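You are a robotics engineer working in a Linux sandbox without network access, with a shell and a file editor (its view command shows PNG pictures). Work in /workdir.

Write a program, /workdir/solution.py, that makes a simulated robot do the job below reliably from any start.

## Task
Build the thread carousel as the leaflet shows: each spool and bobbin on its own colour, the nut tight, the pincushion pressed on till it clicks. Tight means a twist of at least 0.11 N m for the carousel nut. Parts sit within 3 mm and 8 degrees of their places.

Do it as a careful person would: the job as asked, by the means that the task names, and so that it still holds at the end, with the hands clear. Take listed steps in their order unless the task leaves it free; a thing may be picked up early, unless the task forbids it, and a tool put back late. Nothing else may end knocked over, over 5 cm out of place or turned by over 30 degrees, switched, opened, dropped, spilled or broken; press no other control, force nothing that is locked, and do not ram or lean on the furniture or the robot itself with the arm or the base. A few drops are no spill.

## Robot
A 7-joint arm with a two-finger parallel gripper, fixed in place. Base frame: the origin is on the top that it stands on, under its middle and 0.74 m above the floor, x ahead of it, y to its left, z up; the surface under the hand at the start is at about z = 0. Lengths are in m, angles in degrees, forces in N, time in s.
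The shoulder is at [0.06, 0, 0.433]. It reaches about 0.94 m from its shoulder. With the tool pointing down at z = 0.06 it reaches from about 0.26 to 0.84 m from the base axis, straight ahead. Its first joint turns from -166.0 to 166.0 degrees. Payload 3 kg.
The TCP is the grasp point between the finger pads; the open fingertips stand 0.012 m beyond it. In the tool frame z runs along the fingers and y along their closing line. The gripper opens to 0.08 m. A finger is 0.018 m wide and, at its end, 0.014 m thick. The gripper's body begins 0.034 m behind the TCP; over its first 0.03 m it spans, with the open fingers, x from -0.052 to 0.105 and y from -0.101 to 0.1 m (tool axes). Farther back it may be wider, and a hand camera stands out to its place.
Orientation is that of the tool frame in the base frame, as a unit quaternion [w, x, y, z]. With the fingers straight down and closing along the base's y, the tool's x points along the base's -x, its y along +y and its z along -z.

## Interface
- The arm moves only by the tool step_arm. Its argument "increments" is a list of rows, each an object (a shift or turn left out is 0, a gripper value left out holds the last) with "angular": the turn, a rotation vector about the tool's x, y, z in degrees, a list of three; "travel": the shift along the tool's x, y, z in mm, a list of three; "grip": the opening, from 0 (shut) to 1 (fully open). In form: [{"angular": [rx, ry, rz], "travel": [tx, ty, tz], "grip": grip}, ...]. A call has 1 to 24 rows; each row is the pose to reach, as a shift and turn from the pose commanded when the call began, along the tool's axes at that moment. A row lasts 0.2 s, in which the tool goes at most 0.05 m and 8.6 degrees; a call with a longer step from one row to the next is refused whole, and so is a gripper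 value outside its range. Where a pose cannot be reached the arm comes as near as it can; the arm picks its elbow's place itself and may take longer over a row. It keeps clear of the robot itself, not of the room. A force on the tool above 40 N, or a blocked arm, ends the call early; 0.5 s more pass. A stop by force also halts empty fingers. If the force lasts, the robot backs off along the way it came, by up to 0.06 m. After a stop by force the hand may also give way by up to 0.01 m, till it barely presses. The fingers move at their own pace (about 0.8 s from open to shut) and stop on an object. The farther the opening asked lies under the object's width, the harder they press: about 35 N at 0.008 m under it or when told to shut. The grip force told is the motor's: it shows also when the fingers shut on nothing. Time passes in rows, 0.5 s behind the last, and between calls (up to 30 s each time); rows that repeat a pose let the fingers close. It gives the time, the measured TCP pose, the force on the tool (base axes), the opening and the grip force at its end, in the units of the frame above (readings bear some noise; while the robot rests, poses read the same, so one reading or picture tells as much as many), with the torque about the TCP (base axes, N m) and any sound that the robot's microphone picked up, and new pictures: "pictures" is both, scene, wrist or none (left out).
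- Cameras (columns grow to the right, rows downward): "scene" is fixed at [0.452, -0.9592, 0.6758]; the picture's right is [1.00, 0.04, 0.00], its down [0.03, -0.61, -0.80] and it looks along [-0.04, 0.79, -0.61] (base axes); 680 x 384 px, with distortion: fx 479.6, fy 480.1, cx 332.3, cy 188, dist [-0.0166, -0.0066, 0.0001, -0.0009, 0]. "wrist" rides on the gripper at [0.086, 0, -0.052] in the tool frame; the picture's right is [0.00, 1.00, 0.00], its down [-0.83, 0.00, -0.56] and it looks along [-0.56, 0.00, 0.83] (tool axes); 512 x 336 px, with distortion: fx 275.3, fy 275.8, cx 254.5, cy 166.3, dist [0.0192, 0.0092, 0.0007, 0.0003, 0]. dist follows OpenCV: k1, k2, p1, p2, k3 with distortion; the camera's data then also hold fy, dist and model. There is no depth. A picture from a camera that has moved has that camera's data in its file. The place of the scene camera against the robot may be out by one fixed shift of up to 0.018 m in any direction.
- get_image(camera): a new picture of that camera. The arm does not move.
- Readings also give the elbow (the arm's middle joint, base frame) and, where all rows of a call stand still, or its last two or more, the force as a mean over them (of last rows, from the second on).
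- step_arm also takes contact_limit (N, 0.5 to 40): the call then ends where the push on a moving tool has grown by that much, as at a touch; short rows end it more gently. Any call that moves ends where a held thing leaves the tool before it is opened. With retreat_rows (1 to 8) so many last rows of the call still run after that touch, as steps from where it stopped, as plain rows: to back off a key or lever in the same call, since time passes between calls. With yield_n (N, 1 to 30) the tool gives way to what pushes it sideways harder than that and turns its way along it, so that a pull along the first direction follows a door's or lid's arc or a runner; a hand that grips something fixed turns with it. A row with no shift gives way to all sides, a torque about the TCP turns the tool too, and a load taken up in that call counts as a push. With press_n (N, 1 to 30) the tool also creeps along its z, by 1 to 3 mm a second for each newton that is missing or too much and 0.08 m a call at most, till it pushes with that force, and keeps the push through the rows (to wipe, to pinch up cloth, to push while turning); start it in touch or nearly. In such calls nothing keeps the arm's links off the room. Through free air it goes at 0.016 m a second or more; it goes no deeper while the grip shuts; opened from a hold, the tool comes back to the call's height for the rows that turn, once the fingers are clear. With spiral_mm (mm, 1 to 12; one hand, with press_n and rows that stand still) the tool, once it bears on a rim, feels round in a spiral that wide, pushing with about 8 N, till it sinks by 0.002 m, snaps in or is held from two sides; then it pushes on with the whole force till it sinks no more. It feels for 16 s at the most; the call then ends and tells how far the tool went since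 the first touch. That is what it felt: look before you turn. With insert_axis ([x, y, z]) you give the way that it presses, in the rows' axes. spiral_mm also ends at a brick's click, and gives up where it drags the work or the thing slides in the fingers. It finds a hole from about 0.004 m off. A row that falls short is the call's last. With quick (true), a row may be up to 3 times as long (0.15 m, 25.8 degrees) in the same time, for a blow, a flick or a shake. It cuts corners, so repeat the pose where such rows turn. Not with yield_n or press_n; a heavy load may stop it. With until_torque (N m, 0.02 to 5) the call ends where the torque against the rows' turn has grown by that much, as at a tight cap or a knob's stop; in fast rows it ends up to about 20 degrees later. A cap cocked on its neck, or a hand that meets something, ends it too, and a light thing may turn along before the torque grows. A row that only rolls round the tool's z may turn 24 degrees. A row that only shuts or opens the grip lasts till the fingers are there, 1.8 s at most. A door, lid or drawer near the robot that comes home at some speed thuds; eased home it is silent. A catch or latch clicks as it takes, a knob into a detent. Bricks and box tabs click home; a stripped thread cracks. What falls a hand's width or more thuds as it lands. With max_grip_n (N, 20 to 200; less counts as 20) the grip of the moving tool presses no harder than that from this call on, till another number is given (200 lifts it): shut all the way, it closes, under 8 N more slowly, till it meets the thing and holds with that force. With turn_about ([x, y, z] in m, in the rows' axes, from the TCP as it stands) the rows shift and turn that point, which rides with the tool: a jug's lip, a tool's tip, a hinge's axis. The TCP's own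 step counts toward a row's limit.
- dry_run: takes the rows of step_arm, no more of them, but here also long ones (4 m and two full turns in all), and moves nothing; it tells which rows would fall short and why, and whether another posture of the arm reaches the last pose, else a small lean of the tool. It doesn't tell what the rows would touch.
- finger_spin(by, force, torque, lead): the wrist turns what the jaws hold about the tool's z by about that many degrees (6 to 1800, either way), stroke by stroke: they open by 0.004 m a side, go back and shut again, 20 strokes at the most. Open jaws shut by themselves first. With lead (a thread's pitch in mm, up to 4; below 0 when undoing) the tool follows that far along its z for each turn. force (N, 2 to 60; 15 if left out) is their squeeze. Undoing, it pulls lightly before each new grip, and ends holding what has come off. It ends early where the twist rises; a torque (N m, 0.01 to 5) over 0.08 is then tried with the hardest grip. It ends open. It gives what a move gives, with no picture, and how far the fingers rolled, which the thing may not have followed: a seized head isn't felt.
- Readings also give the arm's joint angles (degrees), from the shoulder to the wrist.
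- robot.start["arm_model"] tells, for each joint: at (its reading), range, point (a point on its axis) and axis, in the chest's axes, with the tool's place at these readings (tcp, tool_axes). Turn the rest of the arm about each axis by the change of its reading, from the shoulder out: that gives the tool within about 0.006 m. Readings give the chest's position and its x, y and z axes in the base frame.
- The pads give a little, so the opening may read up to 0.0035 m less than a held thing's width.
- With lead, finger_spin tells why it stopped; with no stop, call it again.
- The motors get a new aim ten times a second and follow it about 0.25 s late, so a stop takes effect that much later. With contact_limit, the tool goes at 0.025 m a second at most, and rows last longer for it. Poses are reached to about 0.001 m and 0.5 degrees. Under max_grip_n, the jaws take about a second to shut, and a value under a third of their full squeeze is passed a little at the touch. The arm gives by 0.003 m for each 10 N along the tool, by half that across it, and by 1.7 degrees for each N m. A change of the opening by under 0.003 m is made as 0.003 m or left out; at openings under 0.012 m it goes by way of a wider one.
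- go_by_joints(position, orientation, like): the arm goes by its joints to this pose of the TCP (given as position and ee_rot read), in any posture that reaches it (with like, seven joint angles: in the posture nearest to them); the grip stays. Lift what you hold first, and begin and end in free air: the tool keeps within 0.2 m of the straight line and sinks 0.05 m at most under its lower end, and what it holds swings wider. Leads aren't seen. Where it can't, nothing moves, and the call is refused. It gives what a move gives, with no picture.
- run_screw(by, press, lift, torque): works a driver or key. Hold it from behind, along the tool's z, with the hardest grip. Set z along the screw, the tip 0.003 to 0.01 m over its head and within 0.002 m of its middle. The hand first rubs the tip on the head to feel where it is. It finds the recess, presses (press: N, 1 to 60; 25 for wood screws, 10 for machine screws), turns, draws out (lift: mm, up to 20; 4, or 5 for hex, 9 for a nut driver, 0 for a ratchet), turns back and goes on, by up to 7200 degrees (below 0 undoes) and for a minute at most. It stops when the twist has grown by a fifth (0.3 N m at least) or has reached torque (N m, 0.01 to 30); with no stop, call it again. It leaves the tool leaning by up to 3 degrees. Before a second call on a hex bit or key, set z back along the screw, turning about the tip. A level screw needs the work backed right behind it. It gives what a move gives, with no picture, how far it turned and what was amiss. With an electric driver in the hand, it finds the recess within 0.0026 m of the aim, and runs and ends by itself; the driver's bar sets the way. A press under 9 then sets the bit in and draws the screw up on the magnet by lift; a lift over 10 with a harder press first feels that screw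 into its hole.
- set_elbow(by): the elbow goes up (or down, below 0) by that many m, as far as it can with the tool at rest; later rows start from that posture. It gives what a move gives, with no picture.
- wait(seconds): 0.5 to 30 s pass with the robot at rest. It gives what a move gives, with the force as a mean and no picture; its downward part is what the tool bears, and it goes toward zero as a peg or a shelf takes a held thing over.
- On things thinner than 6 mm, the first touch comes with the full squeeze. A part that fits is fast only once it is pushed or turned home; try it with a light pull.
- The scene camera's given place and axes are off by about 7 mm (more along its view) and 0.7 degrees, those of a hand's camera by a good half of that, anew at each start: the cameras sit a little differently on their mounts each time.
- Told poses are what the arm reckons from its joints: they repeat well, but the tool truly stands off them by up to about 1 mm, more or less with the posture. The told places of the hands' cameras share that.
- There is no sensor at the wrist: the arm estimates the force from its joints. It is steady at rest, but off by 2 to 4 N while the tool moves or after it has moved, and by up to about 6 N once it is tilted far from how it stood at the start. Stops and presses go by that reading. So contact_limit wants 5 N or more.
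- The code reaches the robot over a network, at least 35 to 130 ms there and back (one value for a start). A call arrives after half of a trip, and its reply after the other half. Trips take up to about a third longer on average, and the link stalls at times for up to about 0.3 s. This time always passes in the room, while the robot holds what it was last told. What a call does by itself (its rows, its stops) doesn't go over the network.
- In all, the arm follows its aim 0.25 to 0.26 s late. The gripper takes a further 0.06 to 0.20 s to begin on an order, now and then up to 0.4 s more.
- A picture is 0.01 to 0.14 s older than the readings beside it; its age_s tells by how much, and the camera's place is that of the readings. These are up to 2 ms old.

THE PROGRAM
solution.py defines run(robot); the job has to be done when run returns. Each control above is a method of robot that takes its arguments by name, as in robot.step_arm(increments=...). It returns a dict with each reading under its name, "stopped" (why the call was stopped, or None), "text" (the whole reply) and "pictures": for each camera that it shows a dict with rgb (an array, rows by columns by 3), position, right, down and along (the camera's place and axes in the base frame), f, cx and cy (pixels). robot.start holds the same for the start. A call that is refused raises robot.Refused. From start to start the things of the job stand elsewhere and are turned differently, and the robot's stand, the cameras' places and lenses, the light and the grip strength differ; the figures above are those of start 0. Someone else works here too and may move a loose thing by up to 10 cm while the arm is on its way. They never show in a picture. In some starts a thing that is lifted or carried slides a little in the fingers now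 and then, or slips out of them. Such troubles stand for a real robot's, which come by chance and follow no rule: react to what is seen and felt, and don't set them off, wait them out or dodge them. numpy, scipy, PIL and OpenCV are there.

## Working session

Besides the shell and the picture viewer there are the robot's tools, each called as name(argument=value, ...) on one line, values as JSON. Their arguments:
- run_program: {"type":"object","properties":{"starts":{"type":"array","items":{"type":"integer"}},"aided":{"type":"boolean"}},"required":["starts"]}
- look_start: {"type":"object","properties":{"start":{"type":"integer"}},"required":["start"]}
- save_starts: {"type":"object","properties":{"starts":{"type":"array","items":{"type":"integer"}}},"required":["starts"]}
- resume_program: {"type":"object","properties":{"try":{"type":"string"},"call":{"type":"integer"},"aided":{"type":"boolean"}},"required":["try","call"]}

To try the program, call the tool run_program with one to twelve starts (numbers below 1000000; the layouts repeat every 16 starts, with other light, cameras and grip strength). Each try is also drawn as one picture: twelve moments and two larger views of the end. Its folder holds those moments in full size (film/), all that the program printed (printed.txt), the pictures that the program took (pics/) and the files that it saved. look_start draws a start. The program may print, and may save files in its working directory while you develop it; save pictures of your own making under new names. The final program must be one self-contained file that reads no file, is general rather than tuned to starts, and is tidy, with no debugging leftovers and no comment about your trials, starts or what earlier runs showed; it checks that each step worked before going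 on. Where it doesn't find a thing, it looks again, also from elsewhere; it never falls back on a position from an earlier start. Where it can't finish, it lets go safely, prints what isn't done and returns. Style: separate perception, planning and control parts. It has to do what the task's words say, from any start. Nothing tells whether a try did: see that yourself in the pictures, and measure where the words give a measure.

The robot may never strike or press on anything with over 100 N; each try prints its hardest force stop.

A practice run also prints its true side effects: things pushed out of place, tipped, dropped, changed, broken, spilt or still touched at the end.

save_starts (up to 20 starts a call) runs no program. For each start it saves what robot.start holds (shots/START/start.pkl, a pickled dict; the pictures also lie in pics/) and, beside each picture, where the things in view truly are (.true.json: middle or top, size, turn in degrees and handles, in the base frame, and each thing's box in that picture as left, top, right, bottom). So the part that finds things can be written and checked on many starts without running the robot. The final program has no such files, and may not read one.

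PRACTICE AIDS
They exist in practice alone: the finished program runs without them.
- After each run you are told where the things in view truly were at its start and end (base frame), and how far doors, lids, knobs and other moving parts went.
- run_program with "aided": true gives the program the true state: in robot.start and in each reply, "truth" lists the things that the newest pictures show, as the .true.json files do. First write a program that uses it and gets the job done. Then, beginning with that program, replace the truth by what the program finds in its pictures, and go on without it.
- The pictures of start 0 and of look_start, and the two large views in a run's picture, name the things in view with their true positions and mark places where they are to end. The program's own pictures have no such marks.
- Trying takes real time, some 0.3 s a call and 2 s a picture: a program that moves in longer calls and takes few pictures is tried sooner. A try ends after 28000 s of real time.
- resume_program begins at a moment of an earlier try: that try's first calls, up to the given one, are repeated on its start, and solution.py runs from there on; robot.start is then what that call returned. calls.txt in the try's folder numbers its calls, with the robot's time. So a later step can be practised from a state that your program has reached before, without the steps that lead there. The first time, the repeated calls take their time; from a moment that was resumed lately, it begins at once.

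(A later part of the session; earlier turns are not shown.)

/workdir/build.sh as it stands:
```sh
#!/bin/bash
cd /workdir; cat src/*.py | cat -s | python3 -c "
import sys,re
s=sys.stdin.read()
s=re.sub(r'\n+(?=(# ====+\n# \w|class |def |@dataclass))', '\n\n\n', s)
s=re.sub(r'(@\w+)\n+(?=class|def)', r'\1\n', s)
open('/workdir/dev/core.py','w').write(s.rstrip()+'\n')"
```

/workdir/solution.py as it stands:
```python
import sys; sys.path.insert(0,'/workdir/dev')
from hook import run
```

```bash
cd /workdir; cat src/45_world.py
```

```text
# =============================================================================
# Planning: room for the hand
# =============================================================================

class World:
    """What is believed to stand where: the mat, the leaflet and the pose of each part."""

    def __init__(self):
        self.mat = None
        self.leaflet = None
        self.parts = {}
        self.built = []

    def ground(self, points):
        """The height of what a thing would lie on: the table, the mat, the rack or the carousel."""
        x, y, _ = np.moveaxis(self.mat.local(points), -1, 0)
        heights = [box[5] * ((box[0] <= x) & (x <= box[1]) & (box[2] <= y) & (y <= box[3]))
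                   for box in (RACK, MAT)]
        for name in set(DECKS) & set(self.built):
            middle, shape = self.parts[name].p, SHAPES[name]
            over = np.linalg.norm((points - middle)[..., :2], axis=-1) < shape.radius
            heights.append(over * (middle[2] - shape.height / 2 + DECKS[name]))
        return np.max(heights, axis=0)

    def seat(self, name):
        """Where the part belongs on the carousel, and how far the post or peg rises above that."""
        carrier, half = CARRIERS[name], SHAPES[name].height / 2
        shape, pose = SHAPES[carrier], self.parts[carrier]
        if carrier != "foot":
            return pose @ Pose(shape.pegs[name.split()[0]] + half * UP), shape.peg_length
        rise = SHAPES["nut"].height - KNOB_TOP if name == "pincushion" else shape.height - STACK[name]
        middle = pose.world((STACK[name] + half - shape.height / 2) * UP)
        return Pose(middle, swing(UP, pose.axis) @ turn(UP, self.front())), rise

    def front(self):
        """The heading that both tiers turn their red pegs to, as in the leaflet's view from above."""
        if "large tier" in self.built:
            return heading(self.parts["large tier"].R[:, 0])
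        return heading(-self.mat.R[:, 1])

    def put(self, name, pose):
        """Records a part's pose; whatever is built onto it goes along."""
        if name in self.built:
            change = pose @ self.parts[name].inverse()
            for rider in self.riders(name):
                self.parts[rider] = change @ self.parts[rider]
        self.parts[name] = pose

    def put_with_carousel(self, name, pose):
        """Records the pose of a part on the post, shifting the whole carousel so that it stays centred."""
        foot = self.parts["foot"]
        self.put("foot", foot.moved((pose.p - foot.p) * [1, 1, 0]))
        self.put(name, pose)

    def topmost(self):
        """The highest tier on the carousel, or else the foot."""
        return [name for name in self.built if name == "foot" or SHAPES[name].pegs][-1]

    def riders(self, name):
        return [n for n in self.built if n != name and name in (CARRIERS[n], "foot")]

    def loose(self):
        return [name for name in self.parts if name not in self.built]

    def is_on_carousel(self, name):
        return bool(self.without(name).ground(self.parts[name].p) > RACK[5])

    def lift_off(self, name):
        """How far a part that stands round its post or peg has to rise to come free of it."""
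        if CARRIERS[name] not in self.built or name == "foot":
            return 0.0
        seat, rise = self.seat(name)
        x, y, z = seat.local(self.parts[name].p)
        return max(rise - z, 0.0) if np.hypot(x, y) < 0.006 else 0.0

    def without(self, *names):
        world = copy(self)
        world.parts = {n: pose for n, pose in self.parts.items() if n not in names}
        world.built = [n for n in self.built if n not in names]
        return world

    def ahead(self, name):
        """The world as it will be when this part's turn has come."""
        world = self.without()
        for earlier in ORDER[1:ORDER.index(name)]:
            if earlier not in world.built:
                world.parts[earlier] = world.seat(earlier)[0]
                world.built.append(earlier)
        return world

    def others(self, *names):
        return [(SHAPES[n], pose) for n, pose in self.parts.items() if n not in names]

    def screens(self, *names):
        """Everything that may hide the named parts."""
        return self.others(*names) + [(MAT, self.mat), (RACK, self.mat), (LEAFLET, self.leaflet)]

    def floor(self):
        """The table and the mat, which the fingers may come very close to."""
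        solids = Solids()
        solids.add_box(Pose(np.zeros(3)), np.array([-3, 3, -3, 3, -1, 0]), 0)
        solids.add_box(self.mat, MAT, 0)
        return solids

    def things(self, *without):
        """All that stands on the floor, but for the named parts."""
        solids = Solids()
        for box in [RACK, *RACK_PINS]:
            solids.add_box(self.mat, box, 0)
        solids.add_box(self.mat, WALL, 20 * MM)
        solids.add_box(self.leaflet, LEAFLET, 6 * MM)
        for box in ROBOT_BODY:
            solids.add_box(Pose(np.zeros(3)), box, 2 * MM, robot=True)
        for shape, pose in self.others(*without):
            solids.add_part(shape, pose, 0.5 * MM)
        return solids

    def obstacles(self, *without):
        solids = self.things(*without)
        solids.rows += self.floor().rows
        return solids


class Solids:
    """Boxes and drums, each with the berth that it is to be given."""

    OVERLAP = -0.004

    def __init__(self):
        self.rows = []
        self.table = None

    def add_box(self, pose, box, berth, robot=False):
        low, high = box[::2], box[1::2]
        self.rows.append((pose.world((low + high) / 2), pose.R, (high - low) / 2, False, berth, robot))

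    def add_part(self, shape, pose, berth):
        for x, y, radius, low, high in shape.outer:
            half = np.array([radius, 1.0, (high - low) / 2])
            self.rows.append((pose.world([x, y, (low + high) / 2]), pose.R, half, True, berth, False))

    def distance(self, points, index):
        """From points (n, k, 3) to the solids index (n): the gaps (n, k) beyond the berth."""
        if self.table is None:
            self.table = [np.array(column) for column in zip(*self.rows)]
        centre, R, half, is_drum, berth, _ = (column[index] for column in self.table)
        q = np.abs((points - centre[:, None]) @ R)
        q[is_drum, :, 0] = np.hypot(q[is_drum, :, 0], q[is_drum, :, 1])
        q -= half[:, None]
        outside = np.maximum(q, 0)
        return (np.sqrt(np.einsum("nki,nki->nk", outside, outside))
                + np.minimum(q.max(2), 0) - berth[:, None])

    def point_gaps(self, points):
        index = np.arange(len(self.rows))
        return self.distance(np.tile(points, (len(index), 1, 1)), index).min(0)

    def link_gap(self, balls):
        """The least gap for each posture, given as balls (postures, k, 4)."""
        index = np.array([i for i, row in enumerate(self.rows) if not row[5]])
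        flat = balls.reshape(-1, 4)
        gaps = self.distance(np.tile(flat[:, :3], (len(index), 1, 1)), index) - flat[:, 3]
        return gaps.min(0).reshape(balls.shape[:2]).min(1)

    def gap(self, cells, poses, enough=0.012):
        """The least gap between a moving body and the solids for each pose, from OVERLAP to enough."""
        p, R = as_arrays(poses)
        index = np.arange(len(self.rows))
        near = self.distance(np.tile(p, (len(index), 1, 1)), index) < cells.reach + enough
        solid, pose = np.nonzero(near)
        centres = p[:, None] + cells.centres @ R.transpose(0, 2, 1)
        rough = self.distance(centres[pose], solid) - cells.radii - cells.berths
        pair, cell = np.nonzero(rough < enough)
        least = np.full(len(poses), enough)
        np.minimum.at(least, pose[pair], rough[pair, cell] + 2 * cells.radii[cell])
        worth = rough[pair, cell] < least[pose[pair]]
        worth &= least[pose[pair]] > self.OVERLAP
        solid, pose, cell = solid[pair[worth]], pose[pair[worth]], cell[worth]
        if len(cell):
            points = p[pose][:, None] + cells.points[cell] @ R[pose].transpose(0, 2, 1)
            np.minimum.at(least, pose, self.distance(points, solid).min(1) - cells.berths[cell])
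        return np.maximum(least, self.OVERLAP)


class Cells:
    """A moving body as small bunches of points, each bunch with a berth of its own."""

    LATTICE = np.array([[x, y, z] for x in range(4) for y in range(4) for z in range(4)
                        if {x, y, z} & {0, 3}]) / 3

    def __init__(self, bunches):
        self.points = np.array([points for points, _ in bunches])
        self.berths = np.array([berth for _, berth in bunches])
        self.centres = self.points.mean(1)
        self.radii = np.linalg.norm(self.points - self.centres[:, None], axis=2).max(1)
        self.reach = (np.linalg.norm(self.centres, axis=1) + self.radii + self.berths).max()

    @classmethod
    def of_box(cls, box, size, berth, pose=Pose(np.zeros(3))):
        span = box[1::2] - box[::2]
        count = np.ceil(span / size).astype(int)
        return [(pose.world(box[::2] + (np.array(cell) + cls.LATTICE) * span / count), berth)
                for cell in np.ndindex(*count)]

    @classmethod
    def of_part(cls, shape, pose):
        points = []
        for x, y, radius, low, high in shape.outer:
            rings = [(radius, z) for z in np.linspace(low, high, int((high - low) / 0.006) + 2)]
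            rings += [(r, z) for r in np.arange(0.003, radius, 0.006) for z in (low, high)]
            points += [circle((x, y), r, z, int(r / 0.0008) + 6) for r, z in rings]
        bunches, pending = [], [pose.world(np.vstack(points))]
        while pending:
            group = pending.pop()
            if len(group) <= len(cls.LATTICE):
                bunches.append((np.resize(group, cls.LATTICE.shape), 0.0))
            else:
                pending += np.array_split(group[group[:, np.ptp(group, axis=0).argmax()].argsort()], 2)
        return bunches


@lru_cache(maxsize=64)
def hand_bunches(opening, berth):
    bunches = Cells.of_box(CAMERA_CASE, 0.02, berth, CAMERA)
    for k, box in enumerate(HAND):
        bunches += Cells.of_box(box, 0.021 if k < 3 else 0.028, berth)
    for box in finger_boxes(opening):
        bunches += Cells.of_box(box, 0.0145, 1 * MM)
    return bunches


def hand_cells(opening, hold=None, berth=HAND_BERTH):
    """The hand with its fingers this far apart, and the part that it holds, with room for that to slide."""
    bunches = hand_bunches(round(opening, 4), berth)
    for fall in (0.0, 0.015) if hold else ():
        bunches = bunches + Cells.of_part(hold.shape, hold.pose.moved(-fall * hold.up))
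    return Cells(bunches)


def line(start, end, step=0.008, degrees=6.0):
    """Poses along the straight way from start to end, without the start."""
    spin = np.degrees(norm(rotation_vector(start.R.T @ end.R)))
    count = max(1, int(np.ceil(max(norm(end.p - start.p) / step, spin / degrees))))
    return [start.toward(end, (k + 1) / count) for k in range(count)]


class Router:
    """Finds ways through free air, as postures that the joints pass through in straight lines."""

    BERTH = 0.015

    def __init__(self, kinematics, world):
        self.kinematics, self.world = kinematics, world

    def tool_poses(self, postures):
        _, _, at, frames = self.kinematics.forward(postures)
        return [Pose(p, R) for p, R in zip(at, frames)]

    def gaps(self, postures, cells, solids):
        return np.minimum(solids.gap(cells, self.tool_poses(postures), self.BERTH),
                          solids.link_gap(self.kinematics.links(postures)))

    def is_clear(self, a, b, cells, solids, berth):
        """Near its ends a way may be as tight as the ends themselves."""
        count = int(np.abs(b - a) @ [0.7, 0.7, 0.4, 0.5, 0.25, 0.25, 0.12] / 0.025) + 3
        gaps = self.gaps(np.linspace(a, b, count), cells, solids)
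        k = np.arange(count)
        asked = np.minimum(gaps[0] + 0.003 * k, gaps[-1] + 0.003 * k[::-1]) - 0.001
        return bool((gaps >= np.minimum(asked, berth - 1e-6)).all())

    def way_out(self, pose, posture, cells, solids):
        """The nearest pose with room all round that a straight move reaches, and its posture."""
        for direction in (UP, unit(UP - pose.axis), -pose.axis):
            poses = [pose.moved(far * direction) for far in np.arange(0, 0.18, 0.01)]
            gaps = solids.gap(cells, poses, self.BERTH)
            free = np.argmax(gaps > self.BERTH - 1e-6)
            if free and gaps[:free].min() > min(gaps[0], 0.003) - 0.001:
                path = self.kinematics.follow(posture, line(pose, poses[free], 0.03))
                if path is not None:
                    return poses[free], path[-1]
        return pose, posture

    def raised(self, posture):
        """Postures above this one, with the hand drawn toward the middle of its reach."""
        pose = self.tool_poses(posture)[0]
        bearing, radius = level(heading(pose.p)), norm(pose.p[:2])
        found = []
        for lift, pull in ((0.05, 0), (0.11, 0), (0.18, 0), (0.06, 0.3), (0.14, 0.5), (0.24, 0.7)):
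            goal = pose.moved(lift * UP + pull * (0.5 - radius) * bearing)
            path = self.kinematics.follow(posture, line(pose, goal, 0.06))
            if path is not None:
                found.append(path[-1])
        return found

    def route(self, start, goal, cells, solids):
        """The postures to pass after start, the last being goal; None if no way is found."""
        return (self.search(start, goal, cells, solids, self.BERTH)
                or self.search(start, goal, cells, solids, self.BERTH / 2))

    def search(self, start, goal, cells, solids, berth):
        """The shortest route with this berth by way of raised postures, testing only the legs it needs."""
        if self.is_clear(start, goal, cells, solids, berth):
            return [goal]
        nodes = [start, goal, *self.raised(start), *self.raised(goal)]
        for share in (0.0, 0.5, 1.0):
            between = start + share * (goal - start)
            nodes.append(np.array([between[0], -0.1, 0, 2.2, 0, 0.9, between[6]]))
        nodes = [q for q, gap in zip(nodes, self.gaps(np.array(nodes), cells, solids))
                 if gap > berth - 1e-6 or q is start or q is goal]
        length = np.array([[0.3 + norm((a - b) * [1, 1, 1, 1, 0.5, 0.5, 0.2]) for a in nodes]
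                           for b in nodes])
        tested = set()
        while True:
            cost, before = dijkstra(np.where(np.isinf(length), 0, length), indices=0,
                                    return_predecessors=True)
            if np.isinf(cost[1]):
                return None
            order = [1]
            while order[0] != 0:
                order.insert(0, before[order[0]])
            for i, j in zip(order[:-1], order[1:]):
                if (i, j) not in tested and not self.is_clear(nodes[i], nodes[j], cells, solids, berth):
                    length[i, j] = length[j, i] = np.inf
                    break
                tested.add((i, j))
            else:
                return [nodes[i] for i in order[1:]]

    def hops(self, start, goal):
        """Splits a move till the tool stays near the straight line in each piece."""
        at = np.array([t.p for t in self.tool_poses(np.linspace(start, goal, 7))])
        if np.linalg.norm(at - np.linspace(at[0], at[-1], 7), axis=1).max() < 0.045:
            return [goal]
        middle = (start + goal) / 2
        return self.hops(start, middle) + self.hops(middle, goal)
```

```bash
cd /workdir && ./build.sh && cp dev/core.py solution.py && wc -l solution.py && python3 -c "import ast;ast.parse(open('solution.py').read())" && awk 'length>110' solution.py | wc -l && grep -nE "open\(|import |truth|pickle|imwrite|debug|start0" solution.py | head -40; ls runs | tail -5
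```

```text
2639 solution.py
0
10:from contextlib import suppress
11:from copy import copy
12:from dataclasses import dataclass, field, replace
13:from functools import lru_cache
14:from itertools import product
16:import cv2
17:import numpy as np
18:from scipy.linalg import block_diag
19:from scipy.sparse.csgraph import dijkstra
20:from scipy.spatial.transform import Rotation
060_start8008
060_start8009
060_start8010
060_start8012
060_start8014
```

run_program(starts=[9000,9001,9002,9003,9004,9005,9006,9007,9008,9009,9010,9011])

```text
start 9000: the program ran to its end; ended at 1336 s after 600 calls; force stops 0; side effects: none; picture: runs/061_start9000/film.png
truly, at the start (base frame, m): carousel foot middle [0.525, 0.252, 0.085], turned -1.0 degrees; bearing ring middle [0.243, 0.185, 0.012], turned 5.0 degrees; bearing ring middle [0.515, 0.132, 0.012], turned 136.0 degrees; large tier middle [0.696, 0.315, 0.039], turned -1.0 degrees; cotton spool middle [0.585, 0.082, 0.014], turned -6.0 degrees; cotton spool middle [0.289, 0.099, 0.014], turned 179.0 degrees; cotton spool middle [0.328, 0.235, 0.029], turned -102.0 degrees; cotton spool middle [0.417, 0.226, 0.029], turned -179.0 degrees; cotton spool middle [0.328, 0.35, 0.029], turned 149.0 degrees; small tier middle [0.422, 0.359, 0.026], turned -1.0 degrees; machine bobbin middle [0.824, 0.196, 0.014], turned 179.0 degrees; machine bobbin middle [0.652, 0.204, 0.014], turned -151.0 degrees; machine bobbin middle [0.885, 0.157, 0.006], turned 16.0 degrees; machine bobbin middle [0.702, 0.11, 0.01], turned -157.0 degrees; button dish middle [0.525, 0.401, 0.014], turned -73.0 degrees; carousel nut middle [0.832, 0.347, 0.023], turned -142.0 degrees
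truly, at the end (base frame, m): carousel foot middle [0.526, 0.252, 0.085], turned -1.0 degrees; large tier middle [0.526, 0.252, 0.063], turned 0.0 degrees; cotton spool middle [0.526, 0.306, 0.061], turned 45.0 degrees; cotton spool middle [0.526, 0.197, 0.061], turned -130.0 degrees; cotton spool middle [0.478, 0.224, 0.061], turned 8.0 degrees; cotton spool middle [0.478, 0.279, 0.061], turned -171.0 degrees; cotton spool middle [0.574, 0.225, 0.061], turned 146.0 degrees; small tier middle [0.526, 0.252, 0.12], turned -1.0 degrees; machine bobbin middle [0.491, 0.252, 0.116], turned 120.0 degrees; machine bobbin middle [0.526, 0.216, 0.116], turned 19.0 degrees; machine bobbin middle [0.527, 0.288, 0.116], turned -131.0 degrees; machine bobbin middle [0.562, 0.252, 0.116], turned -27.0 degrees; button dish middle [0.526, 0.252, 0.144], turned 118.0 degrees; carousel nut middle [0.526, 0.252, 0.166], turned 0.0 degrees; round pincushion middle [0.526, 0.252, 0.191], turned -53.0 degrees; carousel project board middle [0.526, 0.272, 0.013], turned -1.0 degrees

start 9001: the program ran to its end; ended at 1297 s after 570 calls; force stops 0; side effects: none; picture: runs/061_start9001/film.png
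truly, at the start (base frame, m): carousel foot middle [0.482, 0.11, 0.085], turned 2.0 degrees; bearing ring middle [0.535, -0.017, 0.012], turned -23.0 degrees; bearing ring middle [0.349, 0.1, 0.012], turned 62.0 degrees; large tier middle [0.65, 0.181, 0.039], turned 2.0 degrees; cotton spool middle [0.575, 0.037, 0.029], turned 84.0 degrees; cotton spool middle [0.255, 0.1, 0.029], turned 77.0 degrees; cotton spool middle [0.193, 0.008, 0.029], turned -175.0 degrees; cotton spool middle [0.266, -0.064, 0.014], turned 175.0 degrees; cotton spool middle [0.283, 0.244, 0.029], turned -75.0 degrees; cotton spool middle [0.211, 0.232, 0.029], turned 53.0 degrees; small tier middle [0.374, 0.211, 0.026], turned 2.0 degrees; machine bobbin middle [0.834, 0.24, 0.011], turned 102.0 degrees; machine bobbin middle [0.488, -0.032, 0.006], turned 96.0 degrees; machine bobbin middle [0.724, 0.059, 0.014], turned -154.0 degrees; machine bobbin middle [0.614, -0.032, 0.01], turned -176.0 degrees; button dish middle [0.483, 0.252, 0.014], turned -13.0 degrees
truly, at the end (base frame, m): carousel foot middle [0.483, 0.11, 0.085], turned 2.0 degrees; large tier middle [0.482, 0.11, 0.063], turned 1.0 degrees; cotton spool middle [0.481, 0.165, 0.061], turned -144.0 degrees; cotton spool middle [0.483, 0.054, 0.061], turned 8.0 degrees; cotton spool middle [0.435, 0.081, 0.061], turned 57.0 degrees; cotton spool middle [0.529, 0.138, 0.061], turned 117.0 degrees; cotton spool middle [0.434, 0.136, 0.061], turned -142.0 degrees; cotton spool middle [0.531, 0.083, 0.061], turned 14.0 degrees; small tier middle [0.483, 0.109, 0.12], turned 2.0 degrees; machine bobbin middle [0.484, 0.073, 0.116], turned 97.0 degrees; machine bobbin middle [0.482, 0.145, 0.116], turned 166.0 degrees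; machine bobbin middle [0.519, 0.11, 0.116], turned 162.0 degrees; button dish middle [0.483, 0.109, 0.144], turned -132.0 degrees; carousel nut middle [0.483, 0.11, 0.166], turned -57.0 degrees; round pincushion middle [0.483, 0.11, 0.191], turned 4.0 degrees; carousel project board middle [0.482, 0.13, 0.013], turned 2.0 degrees
green bobbin: the green bobbin has moved

start 9002: the program ran to its end; ended at 1365 s after 595 calls; force stops 0; side effects: none; picture: runs/061_start9002/film.png
truly, at the start (base frame, m): carousel foot middle [0.46, 0.253, 0.085], turned 0.0 degrees; bearing ring middle [0.448, 0.109, 0.008], turned 29.0 degrees; bearing ring middle [0.237, 0.124, 0.012], turned -85.0 degrees; large tier middle [0.63, 0.318, 0.039], turned 0.0 degrees; cotton spool middle [0.394, 0.08, 0.014], turned 178.0 degrees; cotton spool middle [0.324, 0.152, 0.029], turned -14.0 degrees; cotton spool middle [0.268, 0.19, 0.029], turned -87.0 degrees; cotton spool middle [0.17, 0.204, 0.029], turned 6.0 degrees; cotton spool middle [0.247, 0.339, 0.029], turned -14.0 degrees; cotton spool middle [0.173, 0.306, 0.029], turned 16.0 degrees; small tier middle [0.355, 0.358, 0.026], turned 0.0 degrees; machine bobbin middle [0.714, 0.136, 0.014], turned -154.0 degrees; machine bobbin middle [0.672, 0.432, 0.01], turned -23.0 degrees; machine bobbin middle [0.551, 0.192, 0.014], turned 19.0 degrees; machine bobbin middle [0.784, 0.342, 0.014], turned -66.0 degrees; button dish middle [0.475, 0.373, 0.014], turned 0.0 degrees
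truly, at the end (base frame, m): large tier middle [0.46, 0.253, 0.063], turned 0.0 degrees; cotton spool middle [0.459, 0.308, 0.061], turned -95.0 degrees; cotton spool middle [0.46, 0.199, 0.061], turned -94.0 degrees; cotton spool middle [0.412, 0.225, 0.061], turned 73.0 degrees; cotton spool middle [0.507, 0.281, 0.061], turned 35.0 degrees; cotton spool middle [0.412, 0.28, 0.061], turned -83.0 degrees; cotton spool middle [0.507, 0.226, 0.061], turned 97.0 degrees; small tier middle [0.46, 0.253, 0.12], turned 0.0 degrees; machine bobbin middle [0.423, 0.253, 0.116], turned 126.0 degrees; machine bobbin middle [0.459, 0.218, 0.116], turned -5.0 degrees; machine bobbin middle [0.459, 0.289, 0.116], turned 117.0 degrees; machine bobbin middle [0.495, 0.253, 0.116], turned 124.0 degrees; button dish middle [0.46, 0.253, 0.144], turned -90.0 degrees; carousel nut middle [0.46, 0.253, 0.166], turned -142.0 degrees; round pincushion middle [0.46, 0.253, 0.191], turned 118.0 degrees; carousel project board middle [0.46, 0.273, 0.013], turned 0.0 degrees

start 9003: the program ran to its end; ended at 1390 s after 606 calls; force stops 0; side effects: none; picture: runs/061_start9003/film.png
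truly, at the start (base frame, m): carousel foot middle [0.1, 0.309, 0.083], turned -83.0 degrees; bearing ring middle [0.244, 0.352, 0.012], turned -117.0 degrees; bearing ring middle [0.238, 0.503, 0.012], turned 175.0 degrees; large tier middle [0.318, 0.17, 0.039], turned -90.0 degrees; cotton spool middle [0.197, 0.559, 0.029], turned -134.0 degrees; cotton spool middle [0.258, 0.453, 0.029], turned 167.0 degrees; cotton spool middle [0.109, 0.441, 0.021], turned -107.0 degrees; cotton spool middle [0.09, 0.513, 0.014], turned -83.0 degrees; cotton spool middle [0.388, 0.641, 0.029], turned 16.0 degrees; cotton spool middle [0.305, 0.64, 0.029], turned 176.0 degrees; small tier middle [0.358, 0.445, 0.026], turned -90.0 degrees; machine bobbin middle [0.433, 0.166, 0.01], turned 62.0 degrees; machine bobbin middle [0.44, 0.059, 0.01], turned 96.0 degrees; machine bobbin middle [0.234, 0.068, 0.014], turned 96.0 degrees; machine bobbin middle [0.259, 0.315, 0.014], turned -82.0 degrees; button dish middle [0.373, 0.325, 0.014], turned -90.0 degrees
truly, at the end (base frame, m): carousel foot middle [0.194, 0.376, 0.085], turned -160.0 degrees; large tier middle [0.194, 0.376, 0.062], turned -86.0 degrees; cotton spool middle [0.249, 0.38, 0.06], turned 2.0 degrees; cotton spool middle [0.139, 0.372, 0.06], turned 81.0 degrees; cotton spool middle [0.163, 0.421, 0.06], turned 15.0 degrees; cotton spool middle [0.225, 0.33, 0.06], turned -12.0 degrees; cotton spool middle [0.218, 0.425, 0.06], turned 41.0 degrees; cotton spool middle [0.17, 0.326, 0.06], turned 10.0 degrees; small tier middle [0.194, 0.376, 0.119], turned -89.0 degrees; machine bobbin middle [0.193, 0.413, 0.115], turned -31.0 degrees; machine bobbin middle [0.158, 0.376, 0.115], turned 122.0 degrees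; machine bobbin middle [0.23, 0.377, 0.115], turned 87.0 degrees; machine bobbin middle [0.195, 0.341, 0.115], turned -101.0 degrees; button dish middle [0.194, 0.376, 0.143], turned 114.0 degrees; carousel nut middle [0.194, 0.376, 0.166], turned 4.0 degrees; round pincushion middle [0.194, 0.376, 0.19], turned -137.0 degrees

start 9004: the program ran to its end; ended at 1310 s after 565 calls; force stops 0; side effects: none; picture: runs/061_start9004/film.png
truly, at the start (base frame, m): carousel foot middle [0.455, 0.181, 0.085], turned 22.0 degrees; bearing ring middle [0.279, 0.108, 0.008], turned 172.0 degrees; bearing ring middle [0.332, 0.253, 0.012], turned 101.0 degrees; large tier middle [0.63, 0.318, 0.039], turned 0.0 degrees; cotton spool middle [0.323, 0.166, 0.029], turned 24.0 degrees; cotton spool middle [0.165, 0.195, 0.029], turned 69.0 degrees; cotton spool middle [0.251, 0.227, 0.029], turned -132.0 degrees; cotton spool middle [0.214, 0.084, 0.014], turned 170.0 degrees; cotton spool middle [0.227, 0.282, 0.029], turned 81.0 degrees; cotton spool middle [0.273, 0.405, 0.029], turned -177.0 degrees; small tier middle [0.366, 0.39, 0.026], turned -91.0 degrees; machine bobbin middle [0.734, 0.32, 0.014], turned 130.0 degrees; machine bobbin middle [0.79, 0.408, 0.014], turned 141.0 degrees; machine bobbin middle [0.819, 0.153, 0.01], turned -146.0 degrees; machine bobbin middle [0.73, 0.273, 0.014], turned -171.0 degrees; button dish middle [0.475, 0.373, 0.014], turned 0.0 degrees
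truly, at the end (base frame, m): large tier middle [0.455, 0.181, 0.063], turned 0.0 degrees; cotton spool middle [0.455, 0.236, 0.061], turned 103.0 degrees; cotton spool middle [0.456, 0.126, 0.061], turned 39.0 degrees; cotton spool middle [0.503, 0.208, 0.061], turned -124.0 degrees; cotton spool middle [0.408, 0.209, 0.061], turned -9.0 degrees; cotton spool middle [0.503, 0.153, 0.061], turned 53.0 degrees; small tier middle [0.455, 0.181, 0.12], turned 0.0 degrees; machine bobbin middle [0.42, 0.181, 0.116], turned 166.0 degrees; machine bobbin middle [0.456, 0.145, 0.116], turned -118.0 degrees; machine bobbin middle [0.456, 0.217, 0.116], turned 99.0 degrees; machine bobbin middle [0.491, 0.182, 0.116], turned -40.0 degrees; button dish middle [0.455, 0.181, 0.144], turned -170.0 degrees; carousel nut middle [0.455, 0.181, 0.166], turned -8.0 degrees; round pincushion middle [0.455, 0.181, 0.191], turned -32.0 degrees; carousel project board middle [0.46, 0.273, 0.013], turned 0.0 degrees; leaflet middle [0.459, 0.573, 0.133], turned -1.0 degrees

start 9005: the program ran to its end; ended at 1500 s after 679 calls; force stops 0; side effects: none; picture: runs/061_start9005/film.png
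truly, at the start (base frame, m): carousel foot middle [0.51, 0.203, 0.085], turned 0.0 degrees; bearing ring middle [0.338, 0.084, 0.012], turned -164.0 degrees; bearing ring middle [0.497, 0.088, 0.012], turned -66.0 degrees; large tier middle [0.68, 0.268, 0.039], turned 0.0 degrees; cotton spool middle [0.437, 0.058, 0.021], turned -105.0 degrees; cotton spool middle [0.222, 0.11, 0.029], turned -103.0 degrees; cotton spool middle [0.573, 0.103, 0.029], turned -43.0 degrees; cotton spool middle [0.396, 0.169, 0.029], turned 111.0 degrees; cotton spool middle [0.325, 0.259, 0.029], turned 0.0 degrees; cotton spool middle [0.237, 0.307, 0.029], turned -122.0 degrees; small tier middle [0.405, 0.308, 0.026], turned 0.0 degrees; machine bobbin middle [0.673, 0.39, 0.01], turned -174.0 degrees; machine bobbin middle [0.769, 0.06, 0.006], turned -147.0 degrees; machine bobbin middle [0.565, 0.349, 0.014], turned -147.0 degrees; machine bobbin middle [0.73, 0.089, 0.014], turned -13.0 degrees; button dish middle [0.525, 0.323, 0.014], turned 0.0 degrees
truly, at the end (base frame, m): large tier middle [0.51, 0.202, 0.063], turned 0.0 degrees; cotton spool middle [0.51, 0.257, 0.061], turned -24.0 degrees; cotton spool middle [0.509, 0.148, 0.061], turned -173.0 degrees; cotton spool middle [0.462, 0.175, 0.061], turned -164.0 degrees; cotton spool middle [0.558, 0.23, 0.061], turned -179.0 degrees; cotton spool middle [0.463, 0.23, 0.061], turned -180.0 degrees; cotton spool middle [0.557, 0.175, 0.061], turned -142.0 degrees; small tier middle [0.51, 0.203, 0.12], turned 1.0 degrees; machine bobbin middle [0.475, 0.202, 0.116], turned -65.0 degrees; machine bobbin middle [0.511, 0.166, 0.116], turned -147.0 degrees; machine bobbin middle [0.51, 0.238, 0.116], turned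 54.0 degrees; machine bobbin middle [0.547, 0.203, 0.116], turned 97.0 degrees; button dish middle [0.51, 0.203, 0.144], turned -100.0 degrees; carousel nut middle [0.51, 0.203, 0.166], turned -6.0 degrees; round pincushion middle [0.51, 0.203, 0.191], turned -38.0 degrees; carousel project board middle [0.51, 0.223, 0.013], turned 0.0 degrees
small tier: the small tier has moved

start 9006: the program ran to its end; ended at 1301 s after 589 calls; force stops 0; side effects: none; picture: runs/061_start9006/film.png
truly, at the start (base frame, m): carousel foot middle [0.487, 0.262, 0.085], turned 0.0 degrees; bearing ring middle [0.23, 0.147, 0.012], turned -25.0 degrees; bearing ring middle [0.291, 0.238, 0.012], turned -155.0 degrees; large tier middle [0.657, 0.326, 0.039], turned 0.0 degrees; cotton spool middle [0.577, 0.167, 0.029], turned -28.0 degrees; cotton spool middle [0.449, 0.161, 0.029], turned 86.0 degrees; cotton spool middle [0.344, 0.114, 0.021], turned -38.0 degrees; cotton spool middle [0.212, 0.211, 0.029], turned 179.0 degrees; cotton spool middle [0.349, 0.272, 0.029], turned 74.0 degrees; cotton spool middle [0.24, 0.38, 0.029], turned -149.0 degrees; small tier middle [0.382, 0.367, 0.026], turned 0.0 degrees; machine bobbin middle [0.272, 0.118, 0.01], turned 0.0 degrees; machine bobbin middle [0.686, 0.217, 0.014], turned -112.0 degrees; machine bobbin middle [0.764, 0.237, 0.014], turned 144.0 degrees; machine bobbin middle [0.817, 0.192, 0.018], turned 57.0 degrees; button dish middle [0.502, 0.382, 0.014], turned 0.0 degrees
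truly, at the end (base frame, m): large tier middle [0.487, 0.261, 0.063], turned 0.0 degrees; cotton spool middle [0.487, 0.316, 0.061], turned -51.0 degrees; cotton spool middle [0.487, 0.207, 0.061], turned -23.0 degrees; cotton spool middle [0.439, 0.233, 0.061], turned 153.0 degrees; cotton spool middle [0.535, 0.29, 0.061], turned 170.0 degrees; cotton spool middle [0.439, 0.288, 0.061], turned -65.0 degrees; cotton spool middle [0.535, 0.235, 0.061], turned 171.0 degrees; small tier middle [0.487, 0.261, 0.12], turned 3.0 degrees; machine bobbin middle [0.451, 0.26, 0.116], turned 163.0 degrees; machine bobbin middle [0.489, 0.225, 0.116], turned -110.0 degrees; machine bobbin middle [0.485, 0.297, 0.116], turned 18.0 degrees; machine bobbin middle [0.523, 0.263, 0.116], turned -103.0 degrees; button dish middle [0.487, 0.261, 0.144], turned -90.0 degrees; round pincushion middle [0.487, 0.262, 0.191], turned 2.0 degrees; carousel project board middle [0.487, 0.282, 0.013], turned 0.0 degrees; leaflet middle [0.427, 0.568, 0.133], turned 5.0 degrees

start 9007: the program ran to its end; ended at 1295 s after 579 calls; force stops 0; side effects: none; picture: runs/061_start9007/film.png
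truly, at the start (base frame, m): carousel foot middle [0.452, 0.156, 0.085], turned 88.0 degrees; bearing ring middle [0.309, 0.2, 0.012], turned -99.0 degrees; bearing ring middle [0.553, 0.199, 0.012], turned 126.0 degrees; large tier middle [0.63, 0.318, 0.039], turned 0.0 degrees; cotton spool middle [0.267, 0.086, 0.014], turned -1.0 degrees; cotton spool middle [0.202, 0.104, 0.024], turned 92.0 degrees; cotton spool middle [0.253, 0.182, 0.029], turned 55.0 degrees; cotton spool middle [0.25, 0.248, 0.029], turned -60.0 degrees; cotton spool middle [0.217, 0.409, 0.029], turned 118.0 degrees; cotton spool middle [0.133, 0.353, 0.029], turned -73.0 degrees; small tier middle [0.355, 0.358, 0.026], turned 0.0 degrees; machine bobbin middle [0.516, 0.324, 0.014], turned 48.0 degrees; machine bobbin middle [0.804, 0.283, 0.014], turned -145.0 degrees; machine bobbin middle [0.686, 0.196, 0.014], turned -120.0 degrees; machine bobbin middle [0.743, 0.297, 0.014], turned 31.0 degrees; button dish middle [0.475, 0.373, 0.014], turned 0.0 degrees
truly, at the end (base frame, m): carousel foot middle [0.461, 0.194, 0.085], turned 178.0 degrees; large tier middle [0.461, 0.194, 0.062], turned -1.0 degrees; cotton spool middle [0.462, 0.249, 0.06], turned -96.0 degrees; cotton spool middle [0.46, 0.139, 0.06], turned 142.0 degrees; cotton spool middle [0.413, 0.167, 0.06], turned -141.0 degrees; cotton spool middle [0.509, 0.221, 0.06], turned -60.0 degrees; cotton spool middle [0.414, 0.222, 0.06], turned -112.0 degrees; cotton spool middle [0.509, 0.165, 0.06], turned -64.0 degrees; small tier middle [0.461, 0.194, 0.119], turned 1.0 degrees; machine bobbin middle [0.425, 0.194, 0.115], turned 118.0 degrees; machine bobbin middle [0.462, 0.158, 0.115], turned -65.0 degrees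; machine bobbin middle [0.46, 0.23, 0.115], turned -150.0 degrees; machine bobbin middle [0.497, 0.195, 0.115], turned 102.0 degrees; button dish middle [0.462, 0.194, 0.143], turned 149.0 degrees; carousel nut middle [0.461, 0.194, 0.166], turned -82.0 degrees; round pincushion middle [0.461, 0.194, 0.19], turned 149.0 degrees

start 9008: the program ran to its end; ended at 1269 s after 587 calls; force stops 0; side effects: none; picture: runs/061_start9008/film.png
truly, at the start (base frame, m): carousel foot middle [0.472, -0.191, 0.085], turned -45.0 degrees; bearing ring middle [0.457, -0.341, 0.012], turned 150.0 degrees; bearing ring middle [0.5, -0.407, 0.011], turned -33.0 degrees; large tier middle [0.639, -0.265, 0.039], turned -45.0 degrees; cotton spool middle [0.228, -0.122, 0.029], turned 33.0 degrees; cotton spool middle [0.314, -0.181, 0.029], turned -49.0 degrees; cotton spool middle [0.306, -0.113, 0.029], turned -10.0 degrees; cotton spool middle [0.358, -0.135, 0.029], turned 167.0 degrees; cotton spool middle [0.531, -0.105, 0.029], turned -69.0 degrees; small tier middle [0.429, 0.054, 0.026], turned 134.0 degrees; machine bobbin middle [0.65, -0.483, 0.018], turned 47.0 degrees; machine bobbin middle [0.478, -0.377, 0.014], turned 94.0 degrees; machine bobbin middle [0.686, -0.362, 0.014], turned -142.0 degrees; machine bobbin middle [0.729, -0.446, 0.009], turned -7.0 degrees; button dish middle [0.398, -0.284, 0.014], turned -44.0 degrees; carousel nut middle [0.747, -0.356, 0.023], turned -73.0 degrees
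truly, at the end (base frame, m): carousel foot middle [0.473, -0.191, 0.085], turned -45.0 degrees; large tier middle [0.472, -0.191, 0.063], turned -47.0 degrees; cotton spool middle [0.513, -0.153, 0.061], turned 146.0 degrees; cotton spool middle [0.432, -0.228, 0.061], turned -147.0 degrees; cotton spool middle [0.42, -0.175, 0.061], turned -178.0 degrees; cotton spool middle [0.46, -0.137, 0.061], turned -152.0 degrees; cotton spool middle [0.485, -0.244, 0.061], turned -6.0 degrees; small tier middle [0.472, -0.191, 0.12], turned -47.0 degrees; machine bobbin middle [0.448, -0.165, 0.116], turned -53.0 degrees; machine bobbin middle [0.446, -0.215, 0.116], turned 127.0 degrees; machine bobbin middle [0.499, -0.166, 0.116], turned -138.0 degrees; machine bobbin middle [0.497, -0.217, 0.116], turned -167.0 degrees; button dish middle [0.473, -0.191, 0.144], turned 29.0 degrees; carousel nut middle [0.473, -0.191, 0.166], turned -61.0 degrees; round pincushion middle [0.473, -0.191, 0.191], turned -86.0 degrees; carousel project board middle [0.487, -0.177, 0.013], turned -45.0 degrees
large tier: the large tier has moved

start 9009: the program ran to its end; ended at 1314 s after 564 calls; force stops 0; side effects: none; picture: runs/061_start9009/film.png
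truly, at the start (base frame, m): carousel foot middle [0.56, 0.161, 0.085], turned 2.0 degrees; bearing ring middle [0.291, 0.154, 0.012], turned 141.0 degrees; bearing ring middle [0.354, 0.02, 0.01], turned 138.0 degrees; large tier middle [0.728, 0.23, 0.039], turned 2.0 degrees; cotton spool middle [0.386, 0.158, 0.029], turned 156.0 degrees; cotton spool middle [0.441, 0.037, 0.029], turned -167.0 degrees; cotton spool middle [0.495, 0.059, 0.029], turned -57.0 degrees; cotton spool middle [0.284, -0.013, 0.014], turned 178.0 degrees; cotton spool middle [0.261, 0.293, 0.029], turned -92.0 degrees; cotton spool middle [0.319, 0.272, 0.029], turned -162.0 degrees; small tier middle [0.452, 0.263, 0.026], turned 2.0 degrees; machine bobbin middle [0.803, 0.11, 0.018], turned 178.0 degrees; machine bobbin middle [0.635, 0.057, 0.014], turned -88.0 degrees; machine bobbin middle [0.774, 0.018, 0.01], turned 4.0 degrees; machine bobbin middle [0.734, 0.084, 0.024], turned -79.0 degrees; button dish middle [0.571, 0.281, 0.014], turned 2.0 degrees
truly, at the end (base frame, m): large tier middle [0.56, 0.16, 0.063], turned 1.0 degrees; cotton spool middle [0.56, 0.216, 0.061], turned 88.0 degrees; cotton spool middle [0.561, 0.106, 0.061], turned -26.0 degrees; cotton spool middle [0.513, 0.133, 0.061], turned -57.0 degrees; cotton spool middle [0.608, 0.189, 0.061], turned 167.0 degrees; cotton spool middle [0.512, 0.187, 0.061], turned -121.0 degrees; cotton spool middle [0.608, 0.134, 0.061], turned -1.0 degrees; small tier middle [0.56, 0.161, 0.12], turned 0.0 degrees; machine bobbin middle [0.524, 0.161, 0.116], turned 90.0 degrees; machine bobbin middle [0.56, 0.125, 0.116], turned -157.0 degrees; machine bobbin middle [0.56, 0.197, 0.116], turned -20.0 degrees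; machine bobbin middle [0.596, 0.16, 0.116], turned 119.0 degrees; button dish middle [0.56, 0.16, 0.144], turned -98.0 degrees; carousel nut middle [0.56, 0.16, 0.166], turned -57.0 degrees; round pincushion middle [0.56, 0.16, 0.191], turned 17.0 degrees; carousel project board middle [0.559, 0.181, 0.013], turned 2.0 degrees

start 9010: the program ran to its end; ended at 11 s after 7 calls; force stops 0; side effects: none; picture: runs/061_start9010/film.png
truly, at the start (base frame, m): carousel foot middle [0.469, -0.182, 0.085], turned -45.0 degrees; bearing ring middle [0.542, -0.333, 0.012], turned 90.0 degrees; bearing ring middle [0.193, -0.036, 0.012], turned 144.0 degrees; large tier middle [0.635, -0.256, 0.039], turned -45.0 degrees; cotton spool middle [0.289, -0.236, 0.014], turned -37.0 degrees; cotton spool middle [0.407, -0.302, 0.029], turned 30.0 degrees; cotton spool middle [0.26, -0.139, 0.029], turned 113.0 degrees; cotton spool middle [0.372, -0.223, 0.029], turned 56.0 degrees; cotton spool middle [0.28, 0.048, 0.029], turned 54.0 degrees; cotton spool middle [0.369, 0.057, 0.029], turned 53.0 degrees; small tier middle [0.469, -0.033, 0.026], turned -45.0 degrees; machine bobbin middle [0.666, -0.122, 0.006], turned -31.0 degrees; machine bobbin middle [0.53, -0.317, 0.019], turned -153.0 degrees; machine bobbin middle [0.727, -0.356, 0.014], turned -140.0 degrees; machine bobbin middle [0.518, -0.282, 0.014], turned 132.0 degrees; button dish middle [0.564, -0.107, 0.014], turned -45.0 degrees
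truly, at the end (base frame, m): carousel foot middle [0.469, -0.182, 0.085], turned -45.0 degrees; bearing ring middle [0.542, -0.333, 0.012], turned 90.0 degrees; bearing ring middle [0.193, -0.036, 0.012], turned 144.0 degrees; large tier middle [0.635, -0.256, 0.039], turned -45.0 degrees; cotton spool middle [0.289, -0.236, 0.014], turned -37.0 degrees; cotton spool middle [0.407, -0.302, 0.029], turned 30.0 degrees; cotton spool middle [0.26, -0.139, 0.029], turned 113.0 degrees; cotton spool middle [0.372, -0.223, 0.029], turned 56.0 degrees; cotton spool middle [0.28, 0.048, 0.029], turned 54.0 degrees; cotton spool middle [0.369, 0.057, 0.029], turned 53.0 degrees; small tier middle [0.469, -0.033, 0.026], turned -45.0 degrees; machine bobbin middle [0.666, -0.122, 0.006], turned -31.0 degrees; machine bobbin middle [0.53, -0.317, 0.019], turned -153.0 degrees; machine bobbin middle [0.727, -0.356, 0.014], turned -140.0 degrees; machine bobbin middle [0.518, -0.282, 0.014], turned 132.0 degrees; button dish middle [0.564, -0.107, 0.014], turned -45.0 degrees
Stopped: the hand's camera does not see the mat.
Not done: foot, first ring, large tier, red spool, orange spool, yellow spool, green spool, blue spool, purple spool, second ring, small tier, red bobbin, yellow bobbin, green bobbin, blue bobbin, dish, nut, pincushion

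start 9011: the program ran to its end; ended at 1198 s after 552 calls; force stops 0; side effects: none; picture: runs/061_start9011/film.png
truly, at the start (base frame, m): carousel foot middle [0.469, -0.253, 0.085], turned -45.0 degrees; bearing ring middle [0.433, -0.371, 0.012], turned -96.0 degrees; bearing ring middle [0.231, -0.21, 0.009], turned -126.0 degrees; large tier middle [0.635, -0.327, 0.039], turned -45.0 degrees; cotton spool middle [0.397, -0.318, 0.029], turned 122.0 degrees; cotton spool middle [0.199, -0.146, 0.029], turned 155.0 degrees; cotton spool middle [0.378, -0.186, 0.029], turned -19.0 degrees; cotton spool middle [0.272, -0.06, 0.029], turned 46.0 degrees; cotton spool middle [0.387, 0.012, 0.029], turned 131.0 degrees; cotton spool middle [0.318, 0.018, 0.029], turned 76.0 degrees; small tier middle [0.438, -0.096, 0.026], turned -45.0 degrees; machine bobbin middle [0.795, -0.324, 0.01], turned 163.0 degrees; machine bobbin middle [0.749, -0.449, 0.014], turned -72.0 degrees; machine bobbin middle [0.721, -0.253, 0.01], turned 168.0 degrees; machine bobbin middle [0.758, -0.293, 0.01], turned -45.0 degrees; button dish middle [0.615, -0.173, 0.014], turned 128.0 degrees
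truly, at the end (base frame, m): large tier middle [0.469, -0.253, 0.063], turned -46.0 degrees; cotton spool middle [0.508, -0.214, 0.061], turned -15.0 degrees; cotton spool middle [0.429, -0.291, 0.061], turned 109.0 degrees; cotton spool middle [0.416, -0.238, 0.061], turned -5.0 degrees; cotton spool middle [0.522, -0.268, 0.061], turned 90.0 degrees; cotton spool middle [0.455, -0.2, 0.061], turned 15.0 degrees; cotton spool middle [0.482, -0.306, 0.061], turned 41.0 degrees; small tier middle [0.468, -0.253, 0.12], turned -45.0 degrees; machine bobbin middle [0.443, -0.227, 0.116], turned 55.0 degrees; machine bobbin middle [0.443, -0.278, 0.116], turned 32.0 degrees; machine bobbin middle [0.494, -0.227, 0.116], turned 7.0 degrees; machine bobbin middle [0.493, -0.278, 0.116], turned 45.0 degrees; button dish middle [0.468, -0.253, 0.144], turned 152.0 degrees; carousel nut middle [0.469, -0.253, 0.166], turned 68.0 degrees; round pincushion middle [0.469, -0.253, 0.191], turned -4.0 degrees; carousel project board middle [0.483, -0.238, 0.013], turned -45.0 degrees
```

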